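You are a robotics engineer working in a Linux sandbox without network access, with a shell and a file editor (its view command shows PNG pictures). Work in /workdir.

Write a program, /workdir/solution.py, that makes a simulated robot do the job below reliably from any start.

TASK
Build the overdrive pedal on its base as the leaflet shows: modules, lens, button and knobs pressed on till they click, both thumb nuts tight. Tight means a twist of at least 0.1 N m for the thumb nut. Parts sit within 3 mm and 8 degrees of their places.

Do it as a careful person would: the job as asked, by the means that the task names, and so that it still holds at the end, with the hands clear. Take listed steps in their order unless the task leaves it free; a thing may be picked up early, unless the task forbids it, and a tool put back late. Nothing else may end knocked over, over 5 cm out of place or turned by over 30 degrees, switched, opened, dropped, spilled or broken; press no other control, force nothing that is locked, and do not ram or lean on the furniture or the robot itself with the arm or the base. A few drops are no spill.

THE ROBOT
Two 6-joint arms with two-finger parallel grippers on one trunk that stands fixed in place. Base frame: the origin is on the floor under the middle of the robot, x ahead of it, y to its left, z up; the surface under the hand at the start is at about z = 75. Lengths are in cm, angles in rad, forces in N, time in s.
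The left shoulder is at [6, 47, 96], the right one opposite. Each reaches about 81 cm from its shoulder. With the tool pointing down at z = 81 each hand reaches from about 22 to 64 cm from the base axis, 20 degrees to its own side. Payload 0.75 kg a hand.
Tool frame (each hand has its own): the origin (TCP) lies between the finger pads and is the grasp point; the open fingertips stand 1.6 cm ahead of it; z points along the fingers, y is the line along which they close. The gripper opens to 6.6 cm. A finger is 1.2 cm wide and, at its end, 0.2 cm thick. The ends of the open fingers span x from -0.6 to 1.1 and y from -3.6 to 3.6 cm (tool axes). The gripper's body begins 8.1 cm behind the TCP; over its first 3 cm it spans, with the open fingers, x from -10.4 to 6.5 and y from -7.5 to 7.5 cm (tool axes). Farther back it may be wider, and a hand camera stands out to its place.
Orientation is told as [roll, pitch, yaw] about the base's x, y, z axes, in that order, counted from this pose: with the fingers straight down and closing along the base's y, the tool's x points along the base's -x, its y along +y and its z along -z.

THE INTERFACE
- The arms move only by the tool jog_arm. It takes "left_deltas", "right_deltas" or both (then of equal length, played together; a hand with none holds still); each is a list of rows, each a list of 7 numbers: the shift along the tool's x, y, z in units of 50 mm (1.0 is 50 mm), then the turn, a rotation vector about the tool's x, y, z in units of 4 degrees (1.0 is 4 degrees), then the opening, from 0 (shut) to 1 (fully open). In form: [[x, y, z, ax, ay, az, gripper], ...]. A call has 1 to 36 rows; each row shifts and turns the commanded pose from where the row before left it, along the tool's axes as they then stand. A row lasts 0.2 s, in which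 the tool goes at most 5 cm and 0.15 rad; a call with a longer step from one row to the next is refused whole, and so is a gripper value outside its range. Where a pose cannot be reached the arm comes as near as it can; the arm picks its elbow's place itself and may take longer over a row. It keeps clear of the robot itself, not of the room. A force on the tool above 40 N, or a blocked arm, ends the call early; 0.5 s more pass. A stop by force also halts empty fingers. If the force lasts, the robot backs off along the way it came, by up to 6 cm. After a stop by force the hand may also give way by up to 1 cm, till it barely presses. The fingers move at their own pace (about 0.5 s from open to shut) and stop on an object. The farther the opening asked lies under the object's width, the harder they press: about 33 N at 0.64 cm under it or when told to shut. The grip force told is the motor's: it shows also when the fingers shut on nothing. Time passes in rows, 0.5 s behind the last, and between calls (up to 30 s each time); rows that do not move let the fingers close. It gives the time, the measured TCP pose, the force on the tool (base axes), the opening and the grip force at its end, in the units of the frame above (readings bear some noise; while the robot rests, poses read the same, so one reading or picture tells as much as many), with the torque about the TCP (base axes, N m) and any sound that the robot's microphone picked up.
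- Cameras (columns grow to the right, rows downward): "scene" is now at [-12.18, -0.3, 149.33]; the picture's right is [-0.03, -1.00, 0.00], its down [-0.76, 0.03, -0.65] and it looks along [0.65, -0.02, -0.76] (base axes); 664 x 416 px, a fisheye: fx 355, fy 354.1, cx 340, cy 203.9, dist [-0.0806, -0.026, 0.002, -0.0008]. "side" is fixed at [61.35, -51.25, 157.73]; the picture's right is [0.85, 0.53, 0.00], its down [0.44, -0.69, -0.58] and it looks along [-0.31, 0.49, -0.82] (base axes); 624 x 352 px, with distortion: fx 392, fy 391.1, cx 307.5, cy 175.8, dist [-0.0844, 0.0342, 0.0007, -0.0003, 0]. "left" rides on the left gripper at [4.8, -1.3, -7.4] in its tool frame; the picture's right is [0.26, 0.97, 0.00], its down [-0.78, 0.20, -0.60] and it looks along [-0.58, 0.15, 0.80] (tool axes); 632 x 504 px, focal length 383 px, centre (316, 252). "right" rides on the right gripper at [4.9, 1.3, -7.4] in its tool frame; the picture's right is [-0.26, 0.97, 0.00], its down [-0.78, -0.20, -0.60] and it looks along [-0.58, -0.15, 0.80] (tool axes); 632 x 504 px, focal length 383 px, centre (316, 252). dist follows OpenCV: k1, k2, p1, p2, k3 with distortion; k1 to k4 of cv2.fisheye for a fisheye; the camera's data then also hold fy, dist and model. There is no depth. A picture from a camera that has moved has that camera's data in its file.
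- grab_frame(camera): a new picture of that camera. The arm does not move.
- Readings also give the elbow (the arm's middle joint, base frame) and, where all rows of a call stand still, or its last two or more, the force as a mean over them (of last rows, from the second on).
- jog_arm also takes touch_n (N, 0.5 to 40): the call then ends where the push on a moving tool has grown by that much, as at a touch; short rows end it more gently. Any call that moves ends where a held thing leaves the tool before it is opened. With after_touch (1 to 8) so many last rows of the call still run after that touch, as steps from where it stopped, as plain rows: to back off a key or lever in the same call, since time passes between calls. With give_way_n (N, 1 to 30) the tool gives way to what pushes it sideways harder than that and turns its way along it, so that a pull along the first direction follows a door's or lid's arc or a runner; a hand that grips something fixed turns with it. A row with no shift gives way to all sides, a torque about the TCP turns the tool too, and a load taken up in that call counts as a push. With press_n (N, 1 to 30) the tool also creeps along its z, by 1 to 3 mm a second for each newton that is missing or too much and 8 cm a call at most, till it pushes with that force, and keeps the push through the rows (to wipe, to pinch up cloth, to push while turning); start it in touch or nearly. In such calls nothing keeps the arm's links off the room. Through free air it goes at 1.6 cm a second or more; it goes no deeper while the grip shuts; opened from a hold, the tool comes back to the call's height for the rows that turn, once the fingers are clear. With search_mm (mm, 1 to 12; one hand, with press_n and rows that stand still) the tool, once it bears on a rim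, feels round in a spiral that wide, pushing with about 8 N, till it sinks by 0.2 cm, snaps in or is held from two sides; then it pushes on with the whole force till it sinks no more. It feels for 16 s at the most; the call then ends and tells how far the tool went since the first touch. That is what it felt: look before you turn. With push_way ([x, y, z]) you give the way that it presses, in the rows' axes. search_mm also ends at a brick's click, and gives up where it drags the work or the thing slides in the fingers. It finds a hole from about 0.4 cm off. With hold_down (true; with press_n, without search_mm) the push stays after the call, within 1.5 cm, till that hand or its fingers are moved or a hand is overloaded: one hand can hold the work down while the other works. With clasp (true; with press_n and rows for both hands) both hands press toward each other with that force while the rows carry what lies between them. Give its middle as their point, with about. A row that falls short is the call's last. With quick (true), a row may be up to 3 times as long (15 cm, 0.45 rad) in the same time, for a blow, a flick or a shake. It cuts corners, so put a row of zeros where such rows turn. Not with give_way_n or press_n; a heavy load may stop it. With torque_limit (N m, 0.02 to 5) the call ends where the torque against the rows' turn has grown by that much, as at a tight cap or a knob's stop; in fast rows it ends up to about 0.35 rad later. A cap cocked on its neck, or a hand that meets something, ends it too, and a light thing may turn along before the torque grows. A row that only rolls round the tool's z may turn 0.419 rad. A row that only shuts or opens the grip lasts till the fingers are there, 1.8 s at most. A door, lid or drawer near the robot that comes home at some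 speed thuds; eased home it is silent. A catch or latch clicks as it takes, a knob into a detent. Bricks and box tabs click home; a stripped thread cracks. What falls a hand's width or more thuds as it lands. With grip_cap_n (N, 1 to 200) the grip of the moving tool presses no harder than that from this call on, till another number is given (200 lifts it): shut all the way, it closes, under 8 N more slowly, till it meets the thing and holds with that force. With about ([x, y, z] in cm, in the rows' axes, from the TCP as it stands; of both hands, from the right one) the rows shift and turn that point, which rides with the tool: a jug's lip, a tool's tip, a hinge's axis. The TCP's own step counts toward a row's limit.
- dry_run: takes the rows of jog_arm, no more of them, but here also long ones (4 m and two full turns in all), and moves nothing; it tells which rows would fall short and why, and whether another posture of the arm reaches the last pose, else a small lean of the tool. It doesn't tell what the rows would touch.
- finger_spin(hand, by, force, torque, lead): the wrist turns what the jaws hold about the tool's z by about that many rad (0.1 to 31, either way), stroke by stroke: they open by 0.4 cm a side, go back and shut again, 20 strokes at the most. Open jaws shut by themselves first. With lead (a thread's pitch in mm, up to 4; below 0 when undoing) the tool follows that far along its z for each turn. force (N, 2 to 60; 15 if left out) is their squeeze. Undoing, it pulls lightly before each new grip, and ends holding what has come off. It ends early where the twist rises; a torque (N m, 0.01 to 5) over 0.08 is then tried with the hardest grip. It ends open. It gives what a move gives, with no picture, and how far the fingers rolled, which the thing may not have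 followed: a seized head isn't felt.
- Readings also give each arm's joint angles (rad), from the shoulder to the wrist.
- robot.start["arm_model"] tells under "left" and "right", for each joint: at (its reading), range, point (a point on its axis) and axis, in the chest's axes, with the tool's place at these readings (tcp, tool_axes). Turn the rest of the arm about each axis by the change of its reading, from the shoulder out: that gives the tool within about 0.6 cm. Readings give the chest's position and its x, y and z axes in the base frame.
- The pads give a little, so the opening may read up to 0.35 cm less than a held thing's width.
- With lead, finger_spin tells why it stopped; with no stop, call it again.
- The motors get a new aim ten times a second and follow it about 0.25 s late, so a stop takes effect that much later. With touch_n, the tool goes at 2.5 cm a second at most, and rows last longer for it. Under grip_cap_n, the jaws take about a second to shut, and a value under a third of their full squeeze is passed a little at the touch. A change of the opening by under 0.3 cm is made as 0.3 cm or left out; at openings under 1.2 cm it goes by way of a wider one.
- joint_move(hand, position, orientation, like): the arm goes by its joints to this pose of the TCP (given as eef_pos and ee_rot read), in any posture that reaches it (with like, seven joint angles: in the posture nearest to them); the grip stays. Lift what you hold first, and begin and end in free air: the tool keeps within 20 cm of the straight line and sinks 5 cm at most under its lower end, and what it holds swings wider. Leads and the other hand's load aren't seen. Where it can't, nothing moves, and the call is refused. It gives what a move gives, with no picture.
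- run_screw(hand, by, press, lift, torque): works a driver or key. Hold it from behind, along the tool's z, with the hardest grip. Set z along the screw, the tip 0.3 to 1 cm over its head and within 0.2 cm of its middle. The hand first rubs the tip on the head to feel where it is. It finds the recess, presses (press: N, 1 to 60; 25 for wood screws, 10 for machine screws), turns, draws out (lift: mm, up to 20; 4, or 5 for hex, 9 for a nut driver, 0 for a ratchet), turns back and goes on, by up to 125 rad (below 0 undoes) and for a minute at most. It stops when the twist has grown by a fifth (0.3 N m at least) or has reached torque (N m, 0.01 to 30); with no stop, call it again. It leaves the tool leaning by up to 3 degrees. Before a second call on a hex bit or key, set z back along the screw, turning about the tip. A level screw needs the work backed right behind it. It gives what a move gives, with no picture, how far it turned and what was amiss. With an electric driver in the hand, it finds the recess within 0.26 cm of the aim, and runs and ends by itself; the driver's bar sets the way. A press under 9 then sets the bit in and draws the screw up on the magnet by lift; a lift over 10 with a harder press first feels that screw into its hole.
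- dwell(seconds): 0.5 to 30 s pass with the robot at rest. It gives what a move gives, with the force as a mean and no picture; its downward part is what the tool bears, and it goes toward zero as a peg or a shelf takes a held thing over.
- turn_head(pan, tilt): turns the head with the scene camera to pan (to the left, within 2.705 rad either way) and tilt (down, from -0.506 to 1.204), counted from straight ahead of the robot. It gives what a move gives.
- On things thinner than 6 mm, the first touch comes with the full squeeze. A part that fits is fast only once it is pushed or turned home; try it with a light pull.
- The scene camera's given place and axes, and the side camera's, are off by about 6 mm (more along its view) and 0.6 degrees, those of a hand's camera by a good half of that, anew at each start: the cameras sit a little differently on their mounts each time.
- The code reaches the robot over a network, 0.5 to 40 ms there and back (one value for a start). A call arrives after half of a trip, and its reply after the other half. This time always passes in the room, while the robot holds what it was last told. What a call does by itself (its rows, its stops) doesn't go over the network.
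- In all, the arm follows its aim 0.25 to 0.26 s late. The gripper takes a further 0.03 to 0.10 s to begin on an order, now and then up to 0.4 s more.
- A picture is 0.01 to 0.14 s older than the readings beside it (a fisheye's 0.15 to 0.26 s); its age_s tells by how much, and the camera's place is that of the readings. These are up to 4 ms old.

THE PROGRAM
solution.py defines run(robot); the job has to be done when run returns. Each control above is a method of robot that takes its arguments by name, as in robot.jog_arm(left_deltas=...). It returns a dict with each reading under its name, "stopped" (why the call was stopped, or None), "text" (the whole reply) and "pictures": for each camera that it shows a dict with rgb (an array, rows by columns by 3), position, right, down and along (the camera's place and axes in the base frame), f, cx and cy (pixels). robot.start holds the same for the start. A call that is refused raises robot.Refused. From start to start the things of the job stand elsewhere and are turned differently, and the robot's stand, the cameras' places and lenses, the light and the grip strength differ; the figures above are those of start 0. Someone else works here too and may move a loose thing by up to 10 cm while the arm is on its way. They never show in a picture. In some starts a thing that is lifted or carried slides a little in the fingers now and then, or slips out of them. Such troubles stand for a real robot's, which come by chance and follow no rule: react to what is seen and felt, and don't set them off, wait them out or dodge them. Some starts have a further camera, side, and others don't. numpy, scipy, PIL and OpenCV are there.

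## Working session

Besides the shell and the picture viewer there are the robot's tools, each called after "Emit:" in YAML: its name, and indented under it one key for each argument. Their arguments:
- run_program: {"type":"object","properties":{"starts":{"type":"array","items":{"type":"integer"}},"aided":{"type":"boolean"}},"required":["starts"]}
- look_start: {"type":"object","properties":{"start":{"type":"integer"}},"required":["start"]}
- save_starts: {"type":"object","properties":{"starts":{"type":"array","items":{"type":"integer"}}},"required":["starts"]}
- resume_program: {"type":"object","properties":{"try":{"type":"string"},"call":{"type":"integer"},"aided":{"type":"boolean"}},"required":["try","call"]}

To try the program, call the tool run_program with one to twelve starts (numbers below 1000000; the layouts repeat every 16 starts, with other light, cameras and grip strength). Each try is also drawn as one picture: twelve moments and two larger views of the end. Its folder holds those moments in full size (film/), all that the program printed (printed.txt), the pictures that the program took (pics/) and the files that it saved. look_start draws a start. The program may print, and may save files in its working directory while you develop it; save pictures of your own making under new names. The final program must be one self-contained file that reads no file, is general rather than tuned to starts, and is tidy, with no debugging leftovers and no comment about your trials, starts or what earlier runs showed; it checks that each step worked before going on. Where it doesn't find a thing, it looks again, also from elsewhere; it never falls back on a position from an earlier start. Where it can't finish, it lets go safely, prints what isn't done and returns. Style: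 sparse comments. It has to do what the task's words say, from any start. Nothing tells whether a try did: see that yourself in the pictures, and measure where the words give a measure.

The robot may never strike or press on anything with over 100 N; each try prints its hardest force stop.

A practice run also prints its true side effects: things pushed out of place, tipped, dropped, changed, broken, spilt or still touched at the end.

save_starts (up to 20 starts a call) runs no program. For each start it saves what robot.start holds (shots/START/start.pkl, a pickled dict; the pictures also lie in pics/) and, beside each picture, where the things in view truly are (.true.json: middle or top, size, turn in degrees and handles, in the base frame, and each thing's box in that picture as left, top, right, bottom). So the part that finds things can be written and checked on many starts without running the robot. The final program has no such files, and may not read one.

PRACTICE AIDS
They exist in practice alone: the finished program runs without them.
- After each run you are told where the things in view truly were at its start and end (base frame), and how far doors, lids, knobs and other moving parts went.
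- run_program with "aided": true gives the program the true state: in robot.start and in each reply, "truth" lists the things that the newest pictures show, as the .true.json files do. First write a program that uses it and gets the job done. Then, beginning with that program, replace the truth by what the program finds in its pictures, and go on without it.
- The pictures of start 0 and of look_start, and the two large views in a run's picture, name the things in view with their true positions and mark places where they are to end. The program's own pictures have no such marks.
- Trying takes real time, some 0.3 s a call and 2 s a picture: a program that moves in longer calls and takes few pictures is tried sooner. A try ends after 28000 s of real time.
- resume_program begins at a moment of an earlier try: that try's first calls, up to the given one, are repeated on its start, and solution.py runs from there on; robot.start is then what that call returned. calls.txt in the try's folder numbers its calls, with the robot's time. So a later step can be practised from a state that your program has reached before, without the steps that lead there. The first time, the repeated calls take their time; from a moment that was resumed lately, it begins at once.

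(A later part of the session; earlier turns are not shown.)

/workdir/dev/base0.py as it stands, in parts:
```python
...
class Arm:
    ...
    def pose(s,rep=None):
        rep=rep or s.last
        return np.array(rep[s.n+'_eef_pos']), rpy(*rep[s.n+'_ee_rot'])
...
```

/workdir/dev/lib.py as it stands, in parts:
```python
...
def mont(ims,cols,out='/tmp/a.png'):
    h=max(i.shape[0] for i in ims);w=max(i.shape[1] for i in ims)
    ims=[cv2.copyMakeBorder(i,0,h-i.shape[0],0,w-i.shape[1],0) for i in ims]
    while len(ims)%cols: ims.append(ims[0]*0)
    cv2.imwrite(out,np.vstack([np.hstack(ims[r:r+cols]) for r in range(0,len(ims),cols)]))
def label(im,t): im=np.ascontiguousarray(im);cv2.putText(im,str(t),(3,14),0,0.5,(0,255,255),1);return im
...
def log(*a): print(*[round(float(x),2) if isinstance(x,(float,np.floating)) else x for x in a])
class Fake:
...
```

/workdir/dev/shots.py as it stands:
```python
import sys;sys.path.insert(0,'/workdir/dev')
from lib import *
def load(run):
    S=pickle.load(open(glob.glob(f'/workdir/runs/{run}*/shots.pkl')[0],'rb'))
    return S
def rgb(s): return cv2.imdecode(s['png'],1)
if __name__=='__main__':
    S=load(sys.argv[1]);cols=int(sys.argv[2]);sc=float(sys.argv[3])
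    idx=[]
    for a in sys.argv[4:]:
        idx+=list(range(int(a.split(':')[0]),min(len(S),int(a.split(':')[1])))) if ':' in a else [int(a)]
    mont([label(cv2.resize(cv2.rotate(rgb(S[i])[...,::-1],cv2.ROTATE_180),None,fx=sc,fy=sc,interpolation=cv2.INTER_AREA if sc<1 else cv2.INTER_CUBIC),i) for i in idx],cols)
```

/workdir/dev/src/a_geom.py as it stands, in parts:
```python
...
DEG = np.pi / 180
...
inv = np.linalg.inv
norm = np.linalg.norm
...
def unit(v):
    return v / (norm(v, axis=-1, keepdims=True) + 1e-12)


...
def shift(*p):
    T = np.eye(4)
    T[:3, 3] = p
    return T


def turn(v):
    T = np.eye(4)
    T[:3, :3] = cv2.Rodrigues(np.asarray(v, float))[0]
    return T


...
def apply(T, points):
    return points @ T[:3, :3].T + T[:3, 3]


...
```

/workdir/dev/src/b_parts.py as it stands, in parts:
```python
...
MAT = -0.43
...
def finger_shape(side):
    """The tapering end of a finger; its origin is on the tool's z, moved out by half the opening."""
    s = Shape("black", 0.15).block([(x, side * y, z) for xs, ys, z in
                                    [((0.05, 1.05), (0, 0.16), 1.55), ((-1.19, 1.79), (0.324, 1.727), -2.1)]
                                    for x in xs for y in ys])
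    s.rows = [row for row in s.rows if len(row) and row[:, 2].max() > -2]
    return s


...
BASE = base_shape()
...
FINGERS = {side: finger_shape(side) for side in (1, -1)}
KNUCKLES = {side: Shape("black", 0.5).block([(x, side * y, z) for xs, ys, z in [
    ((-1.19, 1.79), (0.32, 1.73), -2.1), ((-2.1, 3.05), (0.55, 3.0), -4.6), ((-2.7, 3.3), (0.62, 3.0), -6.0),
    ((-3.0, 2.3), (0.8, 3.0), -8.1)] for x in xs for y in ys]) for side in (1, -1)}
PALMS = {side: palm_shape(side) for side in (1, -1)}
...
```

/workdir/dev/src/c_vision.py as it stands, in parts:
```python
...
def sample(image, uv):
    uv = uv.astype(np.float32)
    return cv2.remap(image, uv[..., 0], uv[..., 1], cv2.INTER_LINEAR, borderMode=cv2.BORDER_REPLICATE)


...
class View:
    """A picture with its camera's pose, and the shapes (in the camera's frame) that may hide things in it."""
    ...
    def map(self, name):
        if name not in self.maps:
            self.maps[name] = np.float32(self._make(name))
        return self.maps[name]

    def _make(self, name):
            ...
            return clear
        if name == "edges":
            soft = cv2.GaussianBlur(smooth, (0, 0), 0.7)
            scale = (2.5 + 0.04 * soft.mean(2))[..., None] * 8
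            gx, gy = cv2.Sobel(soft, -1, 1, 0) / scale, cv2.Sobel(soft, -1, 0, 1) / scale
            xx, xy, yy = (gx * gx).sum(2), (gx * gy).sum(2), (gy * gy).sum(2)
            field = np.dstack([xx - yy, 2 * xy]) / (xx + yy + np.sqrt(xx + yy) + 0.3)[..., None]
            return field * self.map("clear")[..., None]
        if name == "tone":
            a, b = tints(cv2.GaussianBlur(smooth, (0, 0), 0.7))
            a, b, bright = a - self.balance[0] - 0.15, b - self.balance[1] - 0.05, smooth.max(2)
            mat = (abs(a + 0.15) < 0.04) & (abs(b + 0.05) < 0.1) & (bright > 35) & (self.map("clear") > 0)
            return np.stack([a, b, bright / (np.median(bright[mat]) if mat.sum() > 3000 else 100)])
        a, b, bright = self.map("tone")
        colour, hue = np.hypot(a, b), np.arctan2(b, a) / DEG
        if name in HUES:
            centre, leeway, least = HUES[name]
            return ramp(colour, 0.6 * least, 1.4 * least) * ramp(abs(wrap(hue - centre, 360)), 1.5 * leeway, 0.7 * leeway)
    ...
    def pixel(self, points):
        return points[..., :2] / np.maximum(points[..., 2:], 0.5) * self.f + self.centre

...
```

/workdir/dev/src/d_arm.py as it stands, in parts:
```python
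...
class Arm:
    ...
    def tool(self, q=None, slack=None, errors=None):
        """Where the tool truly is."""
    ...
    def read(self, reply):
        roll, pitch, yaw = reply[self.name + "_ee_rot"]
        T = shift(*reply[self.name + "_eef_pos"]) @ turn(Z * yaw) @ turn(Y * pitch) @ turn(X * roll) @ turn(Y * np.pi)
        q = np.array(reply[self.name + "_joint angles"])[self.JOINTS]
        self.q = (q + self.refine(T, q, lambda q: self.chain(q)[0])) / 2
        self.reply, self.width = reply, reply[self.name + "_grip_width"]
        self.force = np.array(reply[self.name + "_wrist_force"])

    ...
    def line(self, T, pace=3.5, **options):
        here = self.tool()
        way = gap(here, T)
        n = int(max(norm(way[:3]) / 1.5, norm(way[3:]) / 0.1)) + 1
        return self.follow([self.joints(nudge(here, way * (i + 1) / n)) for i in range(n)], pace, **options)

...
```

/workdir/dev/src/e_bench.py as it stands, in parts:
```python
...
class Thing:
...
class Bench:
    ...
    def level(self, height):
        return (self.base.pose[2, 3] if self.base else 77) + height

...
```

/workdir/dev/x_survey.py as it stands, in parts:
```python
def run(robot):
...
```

Emit:
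run_program:
  starts: [1,2,5,11]
  aided: true

```text
start 1: the program ran to its end; ended at 139 s after 101 calls; force stops 0; side effects: none; picture: runs/012_start1/film.png
truly, at the start (base frame, cm): block battery middle [34.5, -15.7, 76.7], turned -109.0 degrees; long spacer middle [36.1, 5.0, 76.8], turned 135.0 degrees; pedal circuit board middle [52.0, 0.0, 78.8], turned -90.0 degrees; short spacer middle [32.0, 15.6, 75.8], turned 136.0 degrees; short spacer middle [46.5, 14.1, 76.7], turned -64.0 degrees; pedal cover middle [51.8, 25.5, 78.2], turned -90.0 degrees; tone module middle [53.0, -12.6, 76.5], turned 72.0 degrees; tone module middle [51.1, -21.0, 76.5], turned 54.0 degrees; tone module middle [45.0, -30.2, 76.5], turned 65.0 degrees; thumb nut middle [48.8, -12.7, 76.5], turned 79.0 degrees; thumb nut middle [42.7, -26.0, 76.5], turned 17.0 degrees; lamp lens middle [53.8, -31.0, 76.4], turned -90.0 degrees; foot button middle [44.1, -35.2, 76.5], turned -169.0 degrees; pedal knob middle [52.9, -25.6, 76.8], turned 111.0 degrees; pedal knob middle [53.8, -17.4, 76.8], turned -93.0 degrees; pedal knob middle [47.7, -26.8, 76.8], turned -90.0 degrees
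truly, at the end (base frame, cm): block battery middle [34.5, -15.7, 76.7], turned -109.0 degrees; long spacer middle [36.1, 5.0, 76.8], turned 135.0 degrees; long spacer middle [45.6, 24.1, 76.8], turned 106.0 degrees; pedal circuit board middle [52.0, 0.0, 78.8], turned -90.0 degrees; short spacer middle [46.5, 14.1, 76.7], turned -64.0 degrees; pedal cover middle [51.8, 25.5, 78.2], turned -90.0 degrees; tone module middle [53.0, -12.6, 76.5], turned 72.0 degrees; tone module middle [51.1, -21.0, 76.5], turned 54.0 degrees; tone module middle [45.0, -30.2, 76.5], turned 65.0 degrees; thumb nut middle [48.8, -12.7, 76.5], turned 79.0 degrees; thumb nut middle [42.7, -26.0, 76.5], turned 17.0 degrees; lamp lens middle [53.8, -31.0, 76.4], turned -90.0 degrees; foot button middle [44.1, -35.2, 76.5], turned -169.0 degrees; pedal knob middle [52.9, -25.6, 76.8], turned 111.0 degrees; pedal knob middle [53.8, -17.4, 76.8], turned -93.0 degrees; pedal knob middle [47.7, -26.8, 76.8], turned -90.0 degrees
truly, parts that move: adding machine zero key slides from 0 (shut) to 3 (open) mm: -0 at the start, -0 to -0 on the way, -0 at the end; adding machine total key slides from 0 (shut) to 3 (open) mm: -0 at the start, -0 to -0 on the way, -0 at the end
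140

start 2: the program ran to its end; ended at 149 s after 103 calls; force stops 0; side effects: none; picture: runs/012_start2/film.png
truly, at the start (base frame, cm): block battery middle [42.6, -28.4, 76.7], turned -29.0 degrees; long spacer middle [33.9, 18.5, 75.9], turned 102.0 degrees; long spacer middle [56.0, 20.2, 76.8], turned 2.0 degrees; pedal circuit board middle [57.0, 0.0, 78.8], turned -90.0 degrees; short spacer middle [41.4, 16.1, 76.7], turned -50.0 degrees; short spacer middle [52.6, 20.7, 76.7], turned -135.0 degrees; pedal cover middle [47.4, 32.6, 78.2], turned 23.0 degrees; tone module middle [53.4, -19.4, 76.5], turned -99.0 degrees; tone module middle [57.3, -16.4, 76.5], turned -157.0 degrees; tone module middle [47.9, -29.6, 76.5], turned -26.0 degrees; thumb nut middle [47.4, -16.0, 76.5], turned -90.0 degrees; thumb nut middle [51.9, -23.1, 76.5], turned -42.0 degrees; lamp lens middle [57.0, -22.6, 76.4], turned 149.0 degrees; foot button middle [48.8, -36.4, 76.5], turned 146.0 degrees; pedal knob middle [52.8, -13.7, 76.8], turned -5.0 degrees; pedal knob middle [58.1, -25.8, 76.8], turned -179.0 degrees
truly, at the end (base frame, cm): block battery middle [42.6, -28.4, 76.7], turned -29.0 degrees; long spacer middle [33.9, 18.5, 75.9], turned 102.0 degrees; long spacer middle [56.0, 20.2, 76.8], turned 2.0 degrees; pedal circuit board middle [57.0, 0.0, 78.8], turned -90.0 degrees; short spacer middle [41.4, 16.1, 76.7], turned -50.0 degrees; short spacer middle [52.6, 20.7, 76.7], turned -135.0 degrees; pedal cover middle [47.4, 32.6, 78.2], turned 23.0 degrees; tone module middle [53.4, -19.4, 76.5], turned -99.0 degrees; tone module middle [57.3, -16.4, 76.5], turned -157.0 degrees; tone module middle [47.9, -29.6, 76.5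], turned -26.0 degrees; thumb nut middle [47.4, -16.0, 76.5], turned -90.0 degrees; thumb nut middle [51.9, -23.1, 76.5], turned -42.0 degrees; lamp lens middle [57.0, -22.6, 76.4], turned 149.0 degrees; foot button middle [48.8, -36.4, 76.5], turned 146.0 degrees; pedal knob middle [52.8, -13.7, 76.8], turned -5.0 degrees; pedal knob middle [58.1, -25.8, 76.8], turned -179.0 degrees
149

start 5: the program ran to its end; ended at 131 s after 97 calls; force stops 0; side effects: none; picture: runs/012_start5/film.png
truly, at the start (base frame, cm): block battery middle [35.2, -13.8, 76.7], turned -59.0 degrees; long spacer middle [37.6, 9.1, 76.8], turned 128.0 degrees; long spacer middle [50.9, 12.8, 76.8], turned 28.0 degrees; pedal circuit board middle [52.0, 0.0, 78.8], turned -90.0 degrees; short spacer middle [32.3, 9.5, 75.8], turned 94.0 degrees; short spacer middle [57.5, 13.9, 75.6], turned 84.0 degrees; pedal cover middle [40.9, 31.7, 78.2], turned -21.0 degrees; tone module middle [52.9, -21.6, 76.5], turned 136.0 degrees; tone module middle [53.8, -26.0, 76.6], turned -96.0 degrees; tone module middle [49.3, -17.2, 76.5], turned 93.0 degrees; thumb nut middle [42.4, -16.0, 76.5], turned -90.0 degrees; thumb nut middle [45.7, -14.0, 76.5], turned -119.0 degrees; lamp lens middle [49.4, -24.5, 76.4], turned 92.0 degrees; foot button middle [44.9, -38.2, 76.5], turned -38.0 degrees; pedal knob middle [44.1, -30.9, 76.8], turned 80.0 degrees; pedal knob middle [47.7, -21.4, 76.8], turned -90.0 degrees
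truly, at the end (base frame, cm): block battery middle [35.2, -13.8, 76.7], turned -59.0 degrees; long spacer middle [37.6, 9.1, 76.8], turned 128.0 degrees; long spacer middle [50.9, 12.8, 76.8], turned 28.0 degrees; pedal circuit board middle [52.0, 0.0, 78.8], turned -90.0 degrees; short spacer middle [32.3, 9.5, 75.8], turned 94.0 degrees; short spacer middle [57.5, 13.9, 75.6], turned 84.0 degrees; pedal cover middle [40.9, 31.7, 78.2], turned -21.0 degrees; tone module middle [52.9, -21.6, 76.5], turned 136.0 degrees; tone module middle [53.8, -26.0, 76.6], turned -96.0 degrees; tone module middle [49.3, -17.2, 76.5], turned 93.0 degrees; thumb nut middle [42.4, -16.0, 76.5], turned -90.0 degrees; thumb nut middle [45.7, -14.0, 76.5], turned -119.0 degrees; lamp lens middle [49.4, -24.5, 76.4], turned 92.0 degrees; foot button middle [44.9, -38.2, 76.5], turned -38.0 degrees; pedal knob middle [44.1, -30.9, 76.8], turned 80.0 degrees; pedal knob middle [47.7, -21.4, 76.8], turned -90.0 degrees
132

start 11: the program ran to its end; ended at 150 s after 101 calls; force stops 0; side effects: none; picture: runs/012_start11/film.png
truly, at the start (base frame, cm): block battery middle [37.7, -22.1, 76.7], turned -93.0 degrees; long spacer middle [37.1, 29.1, 76.8], turned -86.0 degrees; long spacer middle [45.9, 33.6, 76.8], turned -29.0 degrees; pedal circuit board middle [52.0, 0.0, 78.8], turned -90.0 degrees; short spacer middle [25.7, -4.6, 75.8], turned 7.0 degrees; short spacer middle [40.6, 24.5, 76.7], turned -34.0 degrees; pedal cover middle [51.8, 25.5, 78.2], turned -90.0 degrees; tone module middle [53.8, -21.0, 76.6], turned -82.0 degrees; tone module middle [52.0, -32.3, 76.5], turned 55.0 degrees; tone module middle [53.8, -16.0, 76.6], turned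 -87.0 degrees; thumb nut middle [53.6, -12.9, 76.5], turned -92.0 degrees; thumb nut middle [52.7, -27.7, 76.5], turned 124.0 degrees; lamp lens middle [42.4, -15.0, 76.4], turned 150.0 degrees; foot button middle [44.4, -34.1, 76.5], turned -157.0 degrees; pedal knob middle [47.7, -16.0, 76.8], turned -90.0 degrees; pedal knob middle [42.1, -19.6, 76.8], turned -58.0 degrees
truly, at the end (base frame, cm): block battery middle [37.7, -22.1, 76.7], turned -93.0 degrees; long spacer middle [37.1, 29.1, 76.8], turned -86.0 degrees; long spacer middle [45.9, 33.6, 76.8], turned -29.0 degrees; pedal circuit board middle [52.0, 0.0, 78.8], turned -90.0 degrees; short spacer middle [25.7, -4.6, 75.8], turned 7.0 degrees; short spacer middle [40.6, 24.5, 76.7], turned -34.0 degrees; pedal cover middle [51.8, 25.5, 78.2], turned -90.0 degrees; tone module middle [53.8, -21.0, 76.6], turned -82.0 degrees; tone module middle [52.0, -32.3, 76.5], turned 55.0 degrees; tone module middle [53.8, -16.0, 76.6], turned -87.0 degrees; thumb nut middle [53.6, -12.9, 76.5], turned -92.0 degrees; thumb nut middle [52.7, -27.7, 76.5], turned 124.0 degrees; lamp lens middle [42.4, -15.0, 76.4], turned 150.0 degrees; foot button middle [44.4, -34.1, 76.5], turned -157.0 degrees; pedal knob middle [47.7, -16.0, 76.8], turned -90.0 degrees; pedal knob middle [42.1, -19.6, 76.8], turned -58.0 degrees
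150
```

```bash
cd /workdir; for s in 1 2 5 11; do grep -v glance runs/012_start$s/log.txt | cut -c1-260; done; grep glance runs/012_start2/log.txt | cut -c1-200 | tail -22; python dev/shots.py 012_start5 5 0.6 25:45
```

```text
[15 c12 p4] mount left [-0.14  0.02  0.45  0.   -0.01 -0.  ] [0.86 0.82 0.9  0.89 0.9  0.88] [-0.12 -0.1 ]
[63 c43 p17] mount right [-0.24 -0.19 -0.12 -0.    0.    0.  ] [0.67 0.86 0.82 0.91 0.89 0.92] [-0.15 -0.1 ]
[140 c101 p45] left [ 0.45 -0.2  -0.19 -0.75 -2.38 -2.73  0.    0.12 -0.65 -0.12 -0.07 -0.   -0.04 -0.01 -0.03 -0.04 -0.06 -0.09] [-0.01 -0.02  0.01  0.    0.   -0.   -0.17 -0.01  0.08 -0.   -0.    0.  ]
[140 c101 p45] right [ 0.18 -0.25 -0.47 -1.   -1.49 -1.82  0.    0.02 -0.82  0.08 -0.2  -0.   -0.03 -0.02 -0.03 -0.04 -0.05 -0.06] [ 0.    0.03 -0.03 -0.   -0.    0.   -0.16  0.01  0.08  0.   -0.   -0.  ]
[140 c101 p45] [43.13 -0.12 76.41  0.    0.   -1.57]
[24 c15 p5] mount right [ 0.28  0.04 -0.22  0.01  0.01  0.01] [0.65 0.83 0.66 0.87 0.84 0.89] [-0.1  -0.13]
[69 c45 p18] mount left [ 0.18 -0.22  0.3   0.01 -0.   -0.  ] [0.8  0.81 0.89 0.91 0.88 0.9 ] [-0.13 -0.12]
[149 c103 p46] left [-0.26  0.19 -0.51  1.18  0.16  2.92  0.   -0.12 -0.45 -0.09 -0.12  0.   -0.03 -0.02 -0.02 -0.06 -0.04 -0.14] [-0.01  0.07 -0.02 -0.   -0.01  0.   -0.17 -0.    0.1  -0.   -0.   -0.  ]
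[149 c103 p46] right [-0.38  0.06 -0.56  0.37  1.09  2.63  0.    0.13 -0.79 -0.05 -0.15 -0.01 -0.03 -0.03 -0.05 -0.05 -0.05 -0.1 ] [ 0.   -0.07  0.   -0.   -0.   -0.   -0.19  0.    0.16  0.01 -0.    0.  ]
[149 c103 p46] [47.49 -0.25 76.39  0.    0.   -1.58]
[12 c12 p4] mount left [ 0.39  0.14 -0.34 -0.   -0.    0.  ] [0.83 0.89 0.85 0.9  0.9  0.88] [-0.11 -0.13]
[59 c42 p17] mount right [-0.3  -0.12 -0.49 -0.   -0.    0.01] [0.42 0.8  0.37 0.9  0.38 0.91] [-0.11 -0.14]
[132 c97 p44] left [-0.96 -0.19 -0.03  0.26  3.6  -2.08  0.   -0.03 -0.71 -0.01 -0.01 -0.02 -0.04 -0.04 -0.03 -0.04 -0.04 -0.07] [ 0.02  0.1   0.02  0.   -0.    0.   -0.2  -0.01  0.02 -0.   -0.    0.  ]
[132 c97 p44] right [ 0.25 -0.23 -0.41  2.58 -0.78 -2.    0.    0.04 -0.61  0.01 -0.03 -0.01 -0.02 -0.02 -0.03 -0.04 -0.04 -0.05] [-0.02 -0.11 -0.05 -0.   -0.    0.   -0.16  0.02  0.07  0.   -0.   -0.  ]
[132 c97 p44] [42.07  0.65 76.42  0.    0.   -1.55]
[26 c15 p5] mount right [-0.06  0.02 -0.78  0.   -0.    0.  ] [0.78 0.87 0.78 0.9  0.84 0.91] [-0.12 -0.07]
[67 c43 p17] mount left [0.05 0.24 0.14 0.   0.   0.  ] [0.85 0.86 0.9  0.92 0.89 0.91] [-0.17 -0.06]
[150 c101 p45] left [-0.32 -0.36 -0.76  1.25 -0.14  1.59  0.   -0.08 -0.42  0.18  0.02 -0.01 -0.02 -0.02 -0.02 -0.04 -0.04 -0.08] [-0.01  0.17 -0.03 -0.    0.    0.   -0.15  0.01  0.08 -0.    0.   -0.  ]
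[150 c101 p45] right [-1.61 -0.79 -0.15  4.4   0.08  2.3   0.   -0.25 -0.52  0.1  -0.04 -0.   -0.03 -0.02 -0.03 -0.04 -0.05 -0.09] [ 0.02 -0.17 -0.01  0.   -0.   -0.   -0.17 -0.03  0.13  0.   -0.    0.  ]
[150 c101 p45] [42.9   0.02 76.48  0.    0.   -1.57]
[90 c59 p25] glance left True 15 [0.72] [318.] [ 0.3  -0.99  0.3  -0.25 -0.07 -0.13]
[92 c61 p26] glance left True 15 [0.77] [288.] [ 0.44 -0.05 -0.39 -0.03  0.24  0.04]
[99 c63 p27] glance left True 0 [0.72] [480.] [-0.2  -0.16  0.44 -0.11  0.16 -0.  ]
[102 c65 p28] glance left True 20 [0.74] [326.] [-0.93 -0.62 -0.2  -0.19  0.01 -0.05]
[108 c68 p29] glance right True 5 [0.71] [336.] [-1.9   1.26  1.45  0.02  0.33  0.25]
[110 c70 p30] glance right True 0 [0.72] [149.] [-0.23 -0.7   0.71 -0.05  0.1   0.1 ]
[112 c72 p31] glance right False 0 [0.] [0.] [-0. -0.  0. -0.  0. -0.]
[114 c74 p32] glance right False 0 [0.] [0.] [-0. -0.  0.  0.  0. -0.]
[115 c76 p33] glance right False 15 [0.] [0.] [0. 0. 0. 0. 0. 0.]
[117 c78 p34] glance right False 15 [0.] [0.] [ 0.  0.  0.  0.  0. -0.]
[120 c80 p35] glance right True 20 [0.67] [171.] [ 0.59 -1.    2.   -0.05  0.16  0.23]
[122 c82 p36] glance right True 15 [0.74] [120.] [-0.55  0.59  0.51  0.08  0.06 -0.08]
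[124 c84 p37] glance right True 5 [0.75] [250.] [-0.86  0.47 -0.24  0.03 -0.14 -0.06]
[130 c87 p38] glance left True 5 [0.72] [341.] [ 1.27  0.28  1.45  0.06 -0.3  -0.12]
[132 c89 p39] glance left True 0 [0.76] [133.] [ 0.82  0.81 -0.38 -0.09  0.1  -0.13]
[134 c91 p40] glance left False 0 [0.] [0.] [-0.  0.  0.  0. -0.  0.]
[136 c93 p41] glance left False 0 [0.] [0.] [-0.  0.  0. -0.  0. -0.]
[138 c95 p42] glance left False 15 [0.] [0.] [ 0.  0.  0. -0. -0.  0.]
[140 c97 p43] glance left False 15 [0.] [0.] [ 0.  0.  0. -0.  0. -0.]
[143 c99 p44] glance left True 20 [0.63] [143.] [-0.51 -0.08  0.18  0.13  0.1  -0.27]
[147 c101 p45] glance left True 10 [0.77] [133.] [-0.34 -0.09 -0.57 -0.09  0.02  0.03]
[149 c103 p46] glance left True 5 [0.78] [254.] [ 1.56 -0.95 -0.35  0.06  0.18 -0.14]
```

View /tmp/a.png

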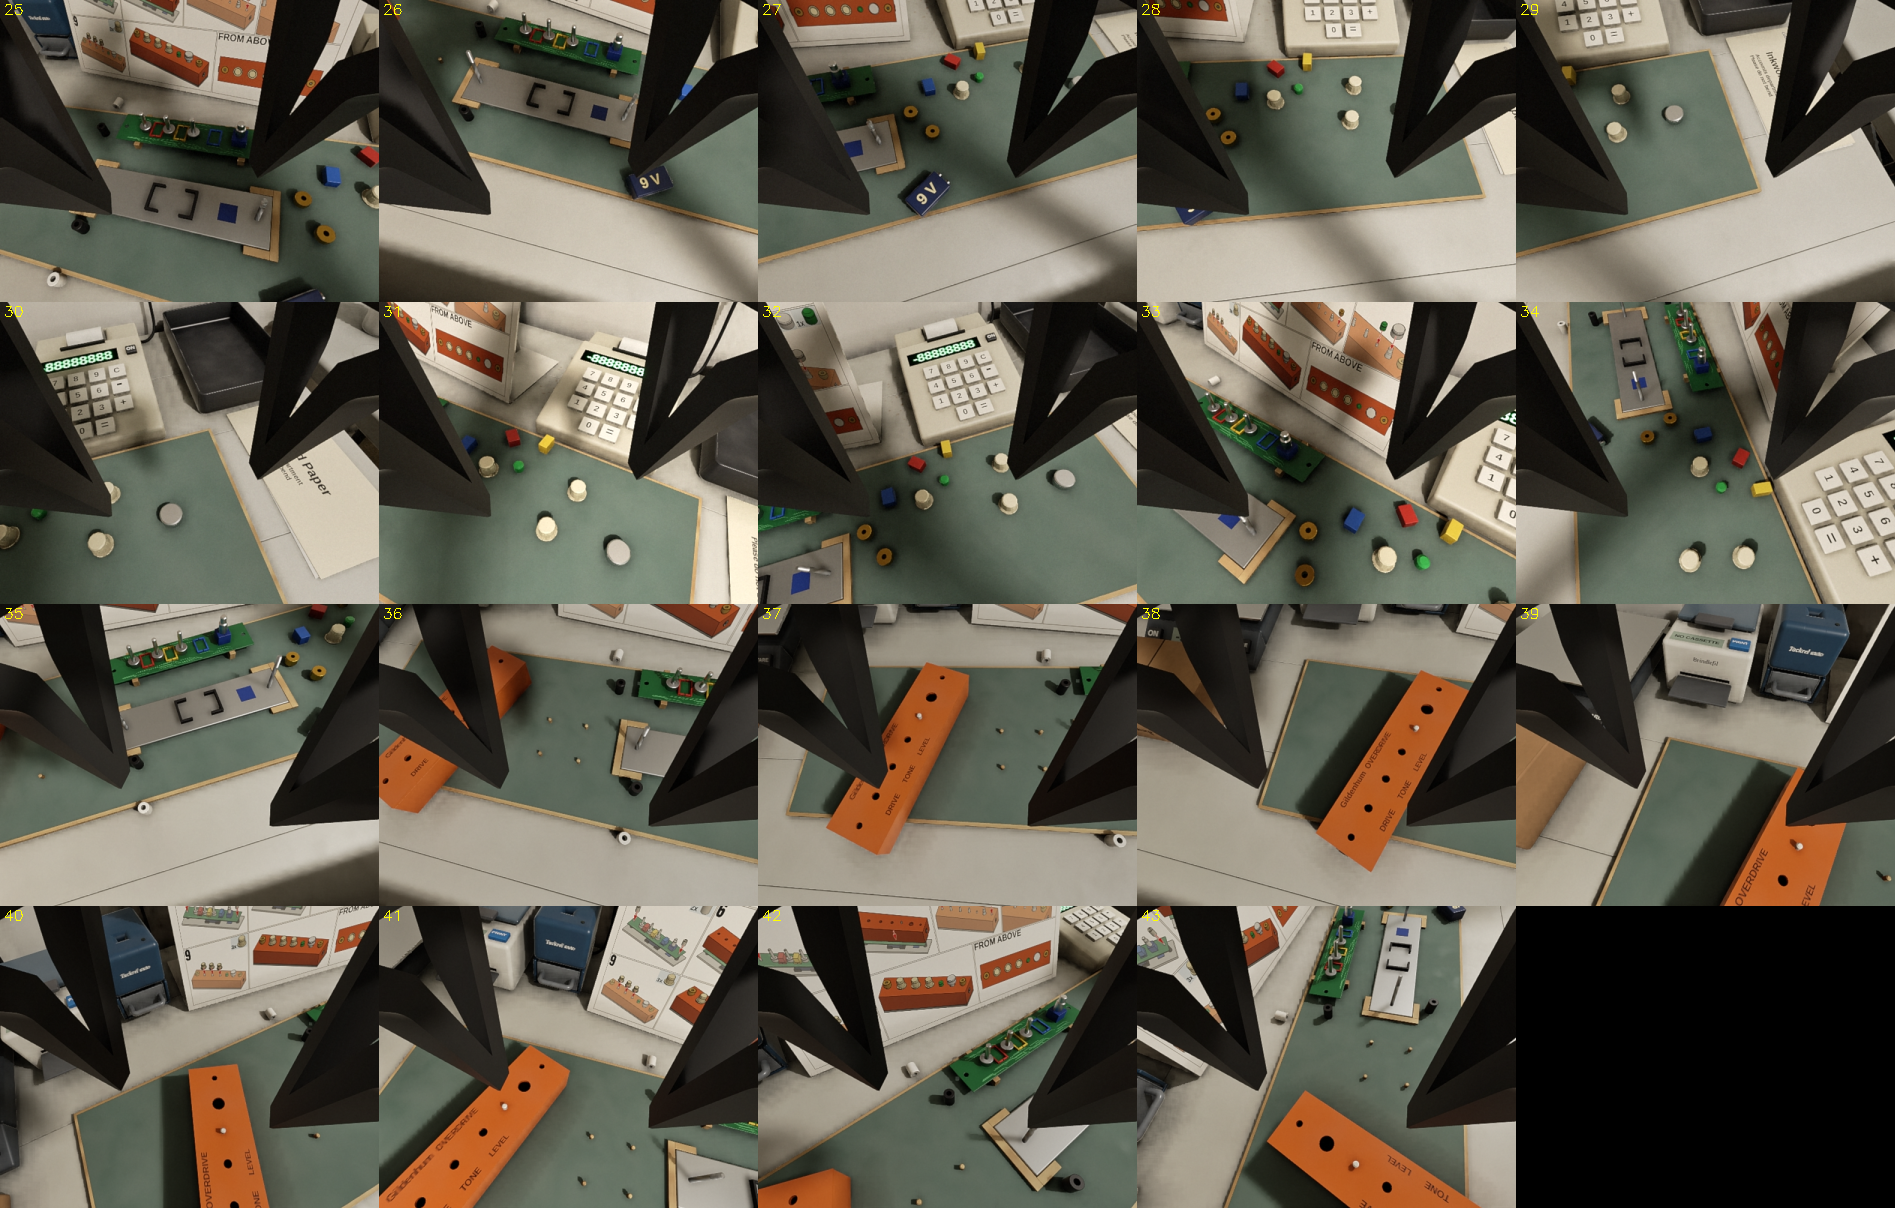

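```bash
cd /workdir
python - <<'E'
p='dev/src/b_parts.py';s=open(p).read()
s=s.replace("[((0.05, 1.05), (0, 0.16), 1.55), ((-1.19, 1.79), (0.324, 1.727), -2.1)]","[((-0.14, 0.86), (0, 0.16), 1.62), ((-1.38, 1.6), (0.324, 1.727), -2.03)]")
s=s.replace("row[:, 2].max() > -2]","row[:, 2].max() > -1.9]")
s=s.replace("""((-1.19, 1.79), (0.32, 1.73), -2.1), ((-2.1, 3.05), (0.55, 3.0), -4.6), ((-2.7, 3.3), (0.62, 3.0), -6.0),
    ((-3.0, 2.3), (0.8, 3.0), -8.1)]""","""((-1.38, 1.6), (0.32, 1.73), -2.03), ((-2.3, 2.86), (0.55, 3.0), -4.53), ((-2.9, 3.1), (0.62, 3.0), -5.93),
    ((-3.2, 2.1), (0.8, 3.0), -8.1)]""")
open(p,'w').write(s)
E
cat >> dev/lib.py <<'E'
def load(run):
    return pickle.load(open(glob.glob(f'/workdir/runs/{run}*/shots.pkl')[0],'rb'))
def shotview(s,old=False):
    mount=shift(-.19,0,.07)@s['mount'] if old else s['mount'];M=inv(mount)
    v=View(dict(rgb=cv2.imdecode(s['png'],1),f=383,cx=316,cy=252),s.get('final',s['pose']),[(F[k],M@shift(0,k*s['width']/2,0),.1) for k in(1,-1) for F in(FINGERS,KNUCKLES)],s['balance'])
    v.anchored=not np.allclose(s.get('final',s['pose']),s['pose']);return v
def survey(run):
    S=load(run);cal=pickle.load(open(glob.glob(f'/workdir/runs/{run}*/cal.pkl')[0],'rb'))
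    from types import SimpleNamespace as NS
    st=pickle.load(open('/workdir/shots/%d/start.pkl'%(int(run.split('start')[1])%16),'rb'));st.update(cal['start'])
    b=Bench(Fake(st));b.base=Thing('base',cal['base'],BASE);b.things=[b.base];V=[];truth={}
    for i,s in enumerate(S):
        k=s['arm']=='right'
        for t in s['truth'] or []: truth[(t['name'],)+tuple(np.round(t['centre'][:2]))]=t
        if not np.allclose(s['mount'],cal['mounts'][k]): continue
        v=shotview(s,old=int(run[:3])<=12);v.i=i
        if v.anchored: v.pose=cal['base']@inv(s['things'][0][1])@v.pose if i+1>=len(S) else cal['base']@inv(S[i+1]['things'][0][1])@v.pose
        else: v.pose=b.arms[k].tool(s['q'],s['slack'],cal['errors'][k])@s['mount']
        V.append(v)
    return b,V,list(truth.values())
E
cat > dev/vote.py <<'E'
import sys,time;sys.path.insert(0,'/workdir/dev')
from lib import *
b,V,truth=survey(sys.argv[1]);print(len(V),len(truth));print(truth[0])
xs,ys=np.arange(20,68,.2),np.arange(-52,52,.2)
def vote(name,h):
    G=np.stack(np.broadcast_arrays(xs[::-1,None],ys[None,::-1],b.level(h)),-1).astype(np.float32);tot=0;W=0
    for v in V:
        P=apply(inv(v.pose).astype(np.float32),G);uv=v.pixel(P)
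        w=sample(v.map('clear'),uv)*((uv>3)&(uv<v.size-4)).all(-1)*(P[...,2]>4)*(20/np.maximum(norm(P,axis=-1),20))**3
        m=sample(v.map(name),uv);tot=tot+(m*w[...,None] if m.ndim>2 else m*w);W=W+w
    return tot/(W[...,None]+1e-3) if tot.ndim>2 else tot/(W+.1)
t=time.time()
ims=[np.uint8(vote('smooth',MAT+.6)[...,::-1])]
for n,h in [('mat',MAT),('cream',MAT+.8),('white',MAT+.8),('black',MAT+.9),('brass',MAT+.6),('green',MAT+.6),('navy',MAT+.8),('orange',MAT+3.5)]: ims.append(label(cv2.cvtColor(np.uint8(vote(n,h)*255),8),n))
print(time.time()-t);mont(ims,3)
E
python dev/vote.py 012_start5
```

```text
37 16
{'name': 'block battery', 'centre': [35.2, -13.8, 76.7], 'size': [4.8, 2.6, 1.7], 'yaw': -59.0, 'tilt': 0, 'foot_top_z': [75.9, 77.6]}
4.9020586013793945
```

View /tmp/a.png

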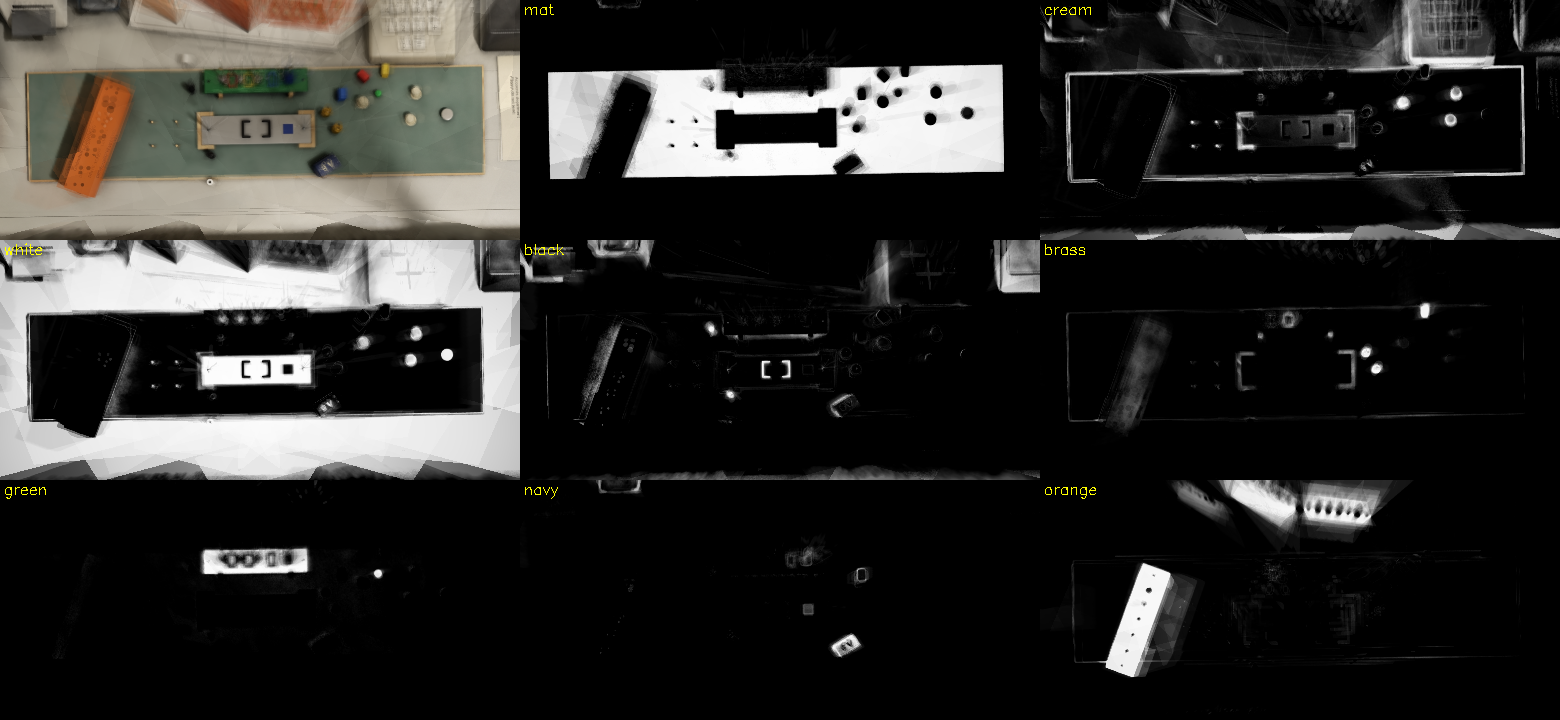

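```bash
cd /workdir; cat > dev/t_scene.py <<'E'
import sys;sys.path.insert(0,'/workdir/dev')
from lib import *
ims=[]
for i in range(16):
    st=pickle.load(open(f'shots/{i}/start.pkl','rb'));p=st['pictures']['scene']
    ims.append(label(cv2.resize(p['rgb'][40:250,110:580,::-1],None,fx=1,fy=1),i))
mont(ims,4)
E
python dev/t_scene.py; python - <<'E'
import json,glob
for i in (0,2,3,5,7):
    n={}
    for f in glob.glob(f'/workdir/shots/{i}/pics/*.true.json'):
        d=json.load(open(f));d=d if isinstance(d,list) else d.get('things',d)
        for t in d:
            if not any(k in t['name'] for k in('spacer','module','nut','lens','button','knob','battery','pedal')): n[t['name']]=t
    print(i,n)
E
```

```text
0 {}
2 {}
3 {}
5 {}
7 {}
```

View /tmp/a.png

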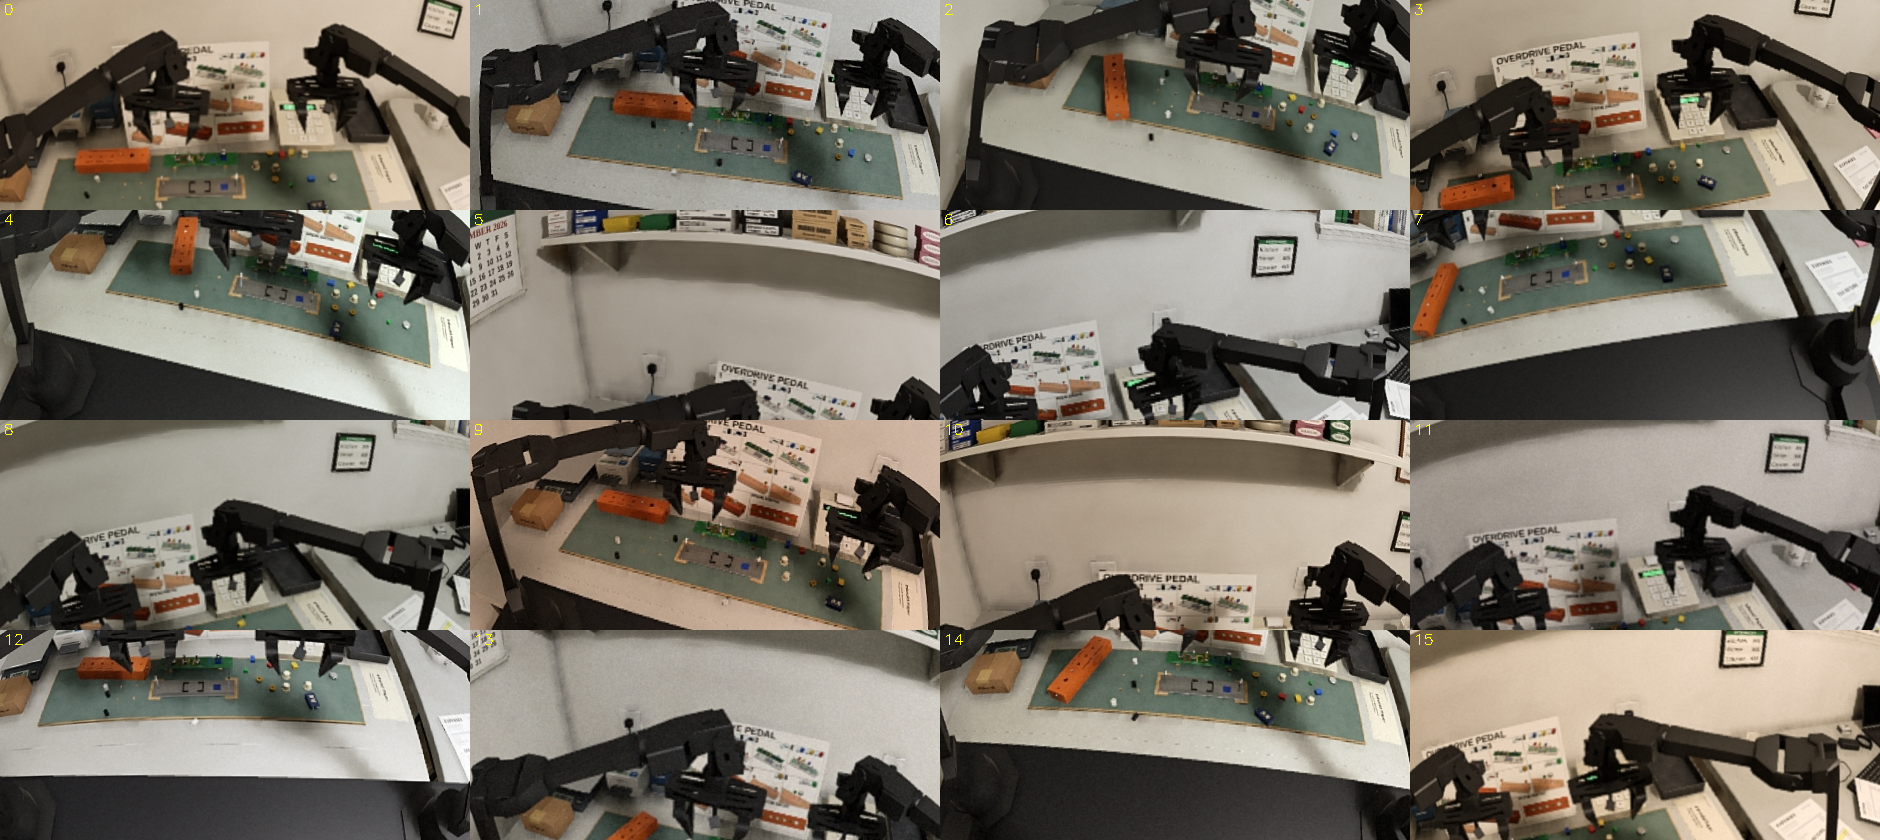

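```bash
cd /workdir; cat > dev/t_sweep.py <<'E'
import sys,time;sys.path.insert(0,'/workdir/dev')
from lib import *
ims=[]
for run in ('012_start5','012_start2'):
    b,V,truth=survey(run);P0=b.base.pose@turn(Z*90*DEG)
    # semi-dense stereo: NCC of each reference view's edge pixels against the others
    pts=[]
    G=[cv2.GaussianBlur(np.log(v.map('smooth').mean(2)+8),(0,0),.8) for v in V];G=[g-cv2.GaussianBlur(g,(0,0),4) for g in G]
    for i,v in enumerate(V):
        c=cv2.goodFeaturesToTrack(G[i],250,.02,6,mask=np.uint8(cv2.erode(v.map('clear'),np.ones((15,15)))))[:,0]
        ray=np.c_[(c-v.centre)/v.f,np.ones(len(c))];D=1/np.linspace(1/14,1/60,140)
        off=np.array([(a,b_,0) for a in range(-4,5,2) for b_ in range(-4,5,2)])/v.f
        Q=((ray[:,None]+off)[:,None]*D[None,:,None,None]).astype(np.float32)
        ref=sample(G[i],c[:,None]+off[:,:2]*v.f);ref=unit(ref-ref.mean(1,keepdims=True));sc=[]
        near=sorted((j for j in range(len(V)) if 4<norm(V[j].pose[:3,3]-v.pose[:3,3])),key=lambda j:norm(V[j].pose[:3,3]-v.pose[:3,3])+15*norm(V[j].pose[:3,2]-v.pose[:3,2]))[:6]
        for j in near:
            uv=V[j].pixel(apply((inv(V[j].pose)@v.pose).astype(np.float32),Q)).reshape(len(c),-1,2)
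            p=sample(G[j],uv).reshape(len(c),len(D),-1);p=unit(p-p.mean(2,keepdims=True))
            ok=(sample(V[j].map('clear'),uv)*((uv>2)&(uv<V[j].size-3)).all(-1)).reshape(p.shape).min(2)
            sc.append((p*ref[:,None]).sum(2)*ok)
        s=np.sort(sc,0)[-3:].mean(0);k=s.argmax(1);good=s.max(1)>.86
        pts.append(apply(inv(P0)@v.pose,ray[good]*D[k[good],None]))
    pts=np.vstack(pts);print(len(pts))
    im=np.zeros((420,1250,3),np.uint8)
    for p in pts:
        col=cv2.applyColorMap(np.uint8([[np.clip(p[2]*12+20,0,255)]]),cv2.COLORMAP_JET)[0,0]
        cv2.circle(im,(int(625-p[1]*10),int(350-p[0]*10)),2,tuple(map(int,col)),-1)
    for x in range(-5,36,5): cv2.line(im,(0,350-x*10),(1250,350-x*10),(60,60,60));cv2.putText(im,str(x),(0,350-x*10),0,.4,(255,255,255))
    for y in range(-60,61,10): cv2.putText(im,str(y),(625-y*10,415),0,.4,(255,255,255))
    side=np.zeros((420,500,3),np.uint8)
    for p in pts:
        col=(0,0,255) if p[1]<-21 else (0,255,0) if p[1]<24 else (255,128,0)
        cv2.circle(side,(int(p[0]*15),int(380-p[2]*15)),1,col,-1)
    for x in range(0,36,5): cv2.line(side,(x*15,0),(x*15,420),(60,60,60));cv2.putText(side,str(x),(x*15,415),0,.4,(255,255,255));cv2.line(side,(0,380-x*15),(500,380-x*15),(60,60,60))
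    ims.append(np.hstack([im,side]))
mont(ims,1)
E
time python dev/t_sweep.py
```

```text
1696
1752
real	0m25.292s
user	0m26.167s
sys	0m0.566s
```

View /tmp/a.png

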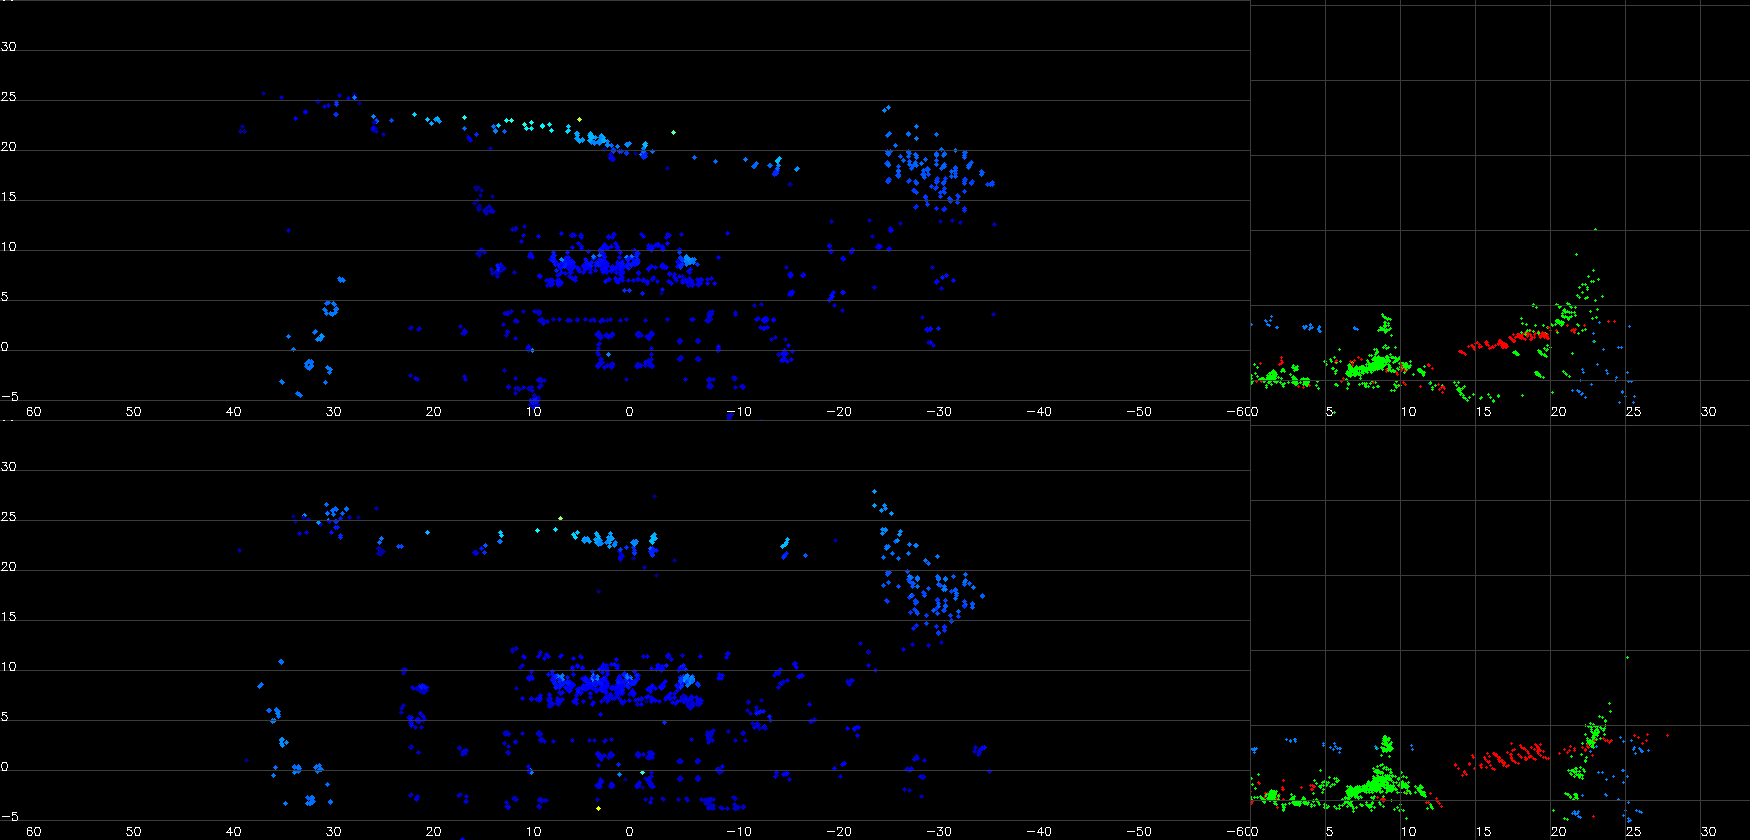

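```bash
cd /workdir
python - <<'E'
p='dev/src/c_vision.py';s=open(p).read()
s=s.replace('''        if name == "tone":
''','''        if name == "knots":
            edges = self.map("edges")
            return 6 * (cv2.GaussianBlur(norm(edges, axis=2), (0, 0), 7) - norm(cv2.GaussianBlur(edges, (0, 0), 7), axis=2))
        if name == "tone":
''')
open(p,'w').write(s)
E
cat > dev/vote.py <<'E'
import sys,time;sys.path.insert(0,'/workdir/dev')
from lib import *
ims=[]
for run in sys.argv[1:]:
  b,V,truth=survey(run)
  xs,ys=np.arange(20,68,.2),np.arange(-52,52,.2)
  def vote(name,h):
    G=np.stack(np.broadcast_arrays(xs[::-1,None],ys[None,::-1],b.level(h)),-1).astype(np.float32);tot=0;W=0
    for v in V:
        P=apply(inv(v.pose).astype(np.float32),G);uv=v.pixel(P)
        w=sample(v.map('clear'),uv)*((uv>3)&(uv<v.size-4)).all(-1)*(P[...,2]>4)*(20/np.maximum(norm(P,axis=-1),20))**3
        m=sample(v.map(name),uv);tot=tot+(m*w[...,None] if m.ndim>2 else m*w);W=W+w
    return tot/(W[...,None]+1e-3) if tot.ndim>2 else tot/(W+.1)
  ims.append(np.uint8(vote('smooth',MAT-.3)[...,::-1]))
  for n,h in [('knots',MAT-.2),('black',MAT+.7)]: ims.append(label(cv2.cvtColor(np.uint8(np.clip(vote(n,h),0,1)*255),8),n))
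mont(ims,3)
E
python dev/vote.py 012_start5 012_start1 012_start2 012_start11
```

```text
(no output)
```

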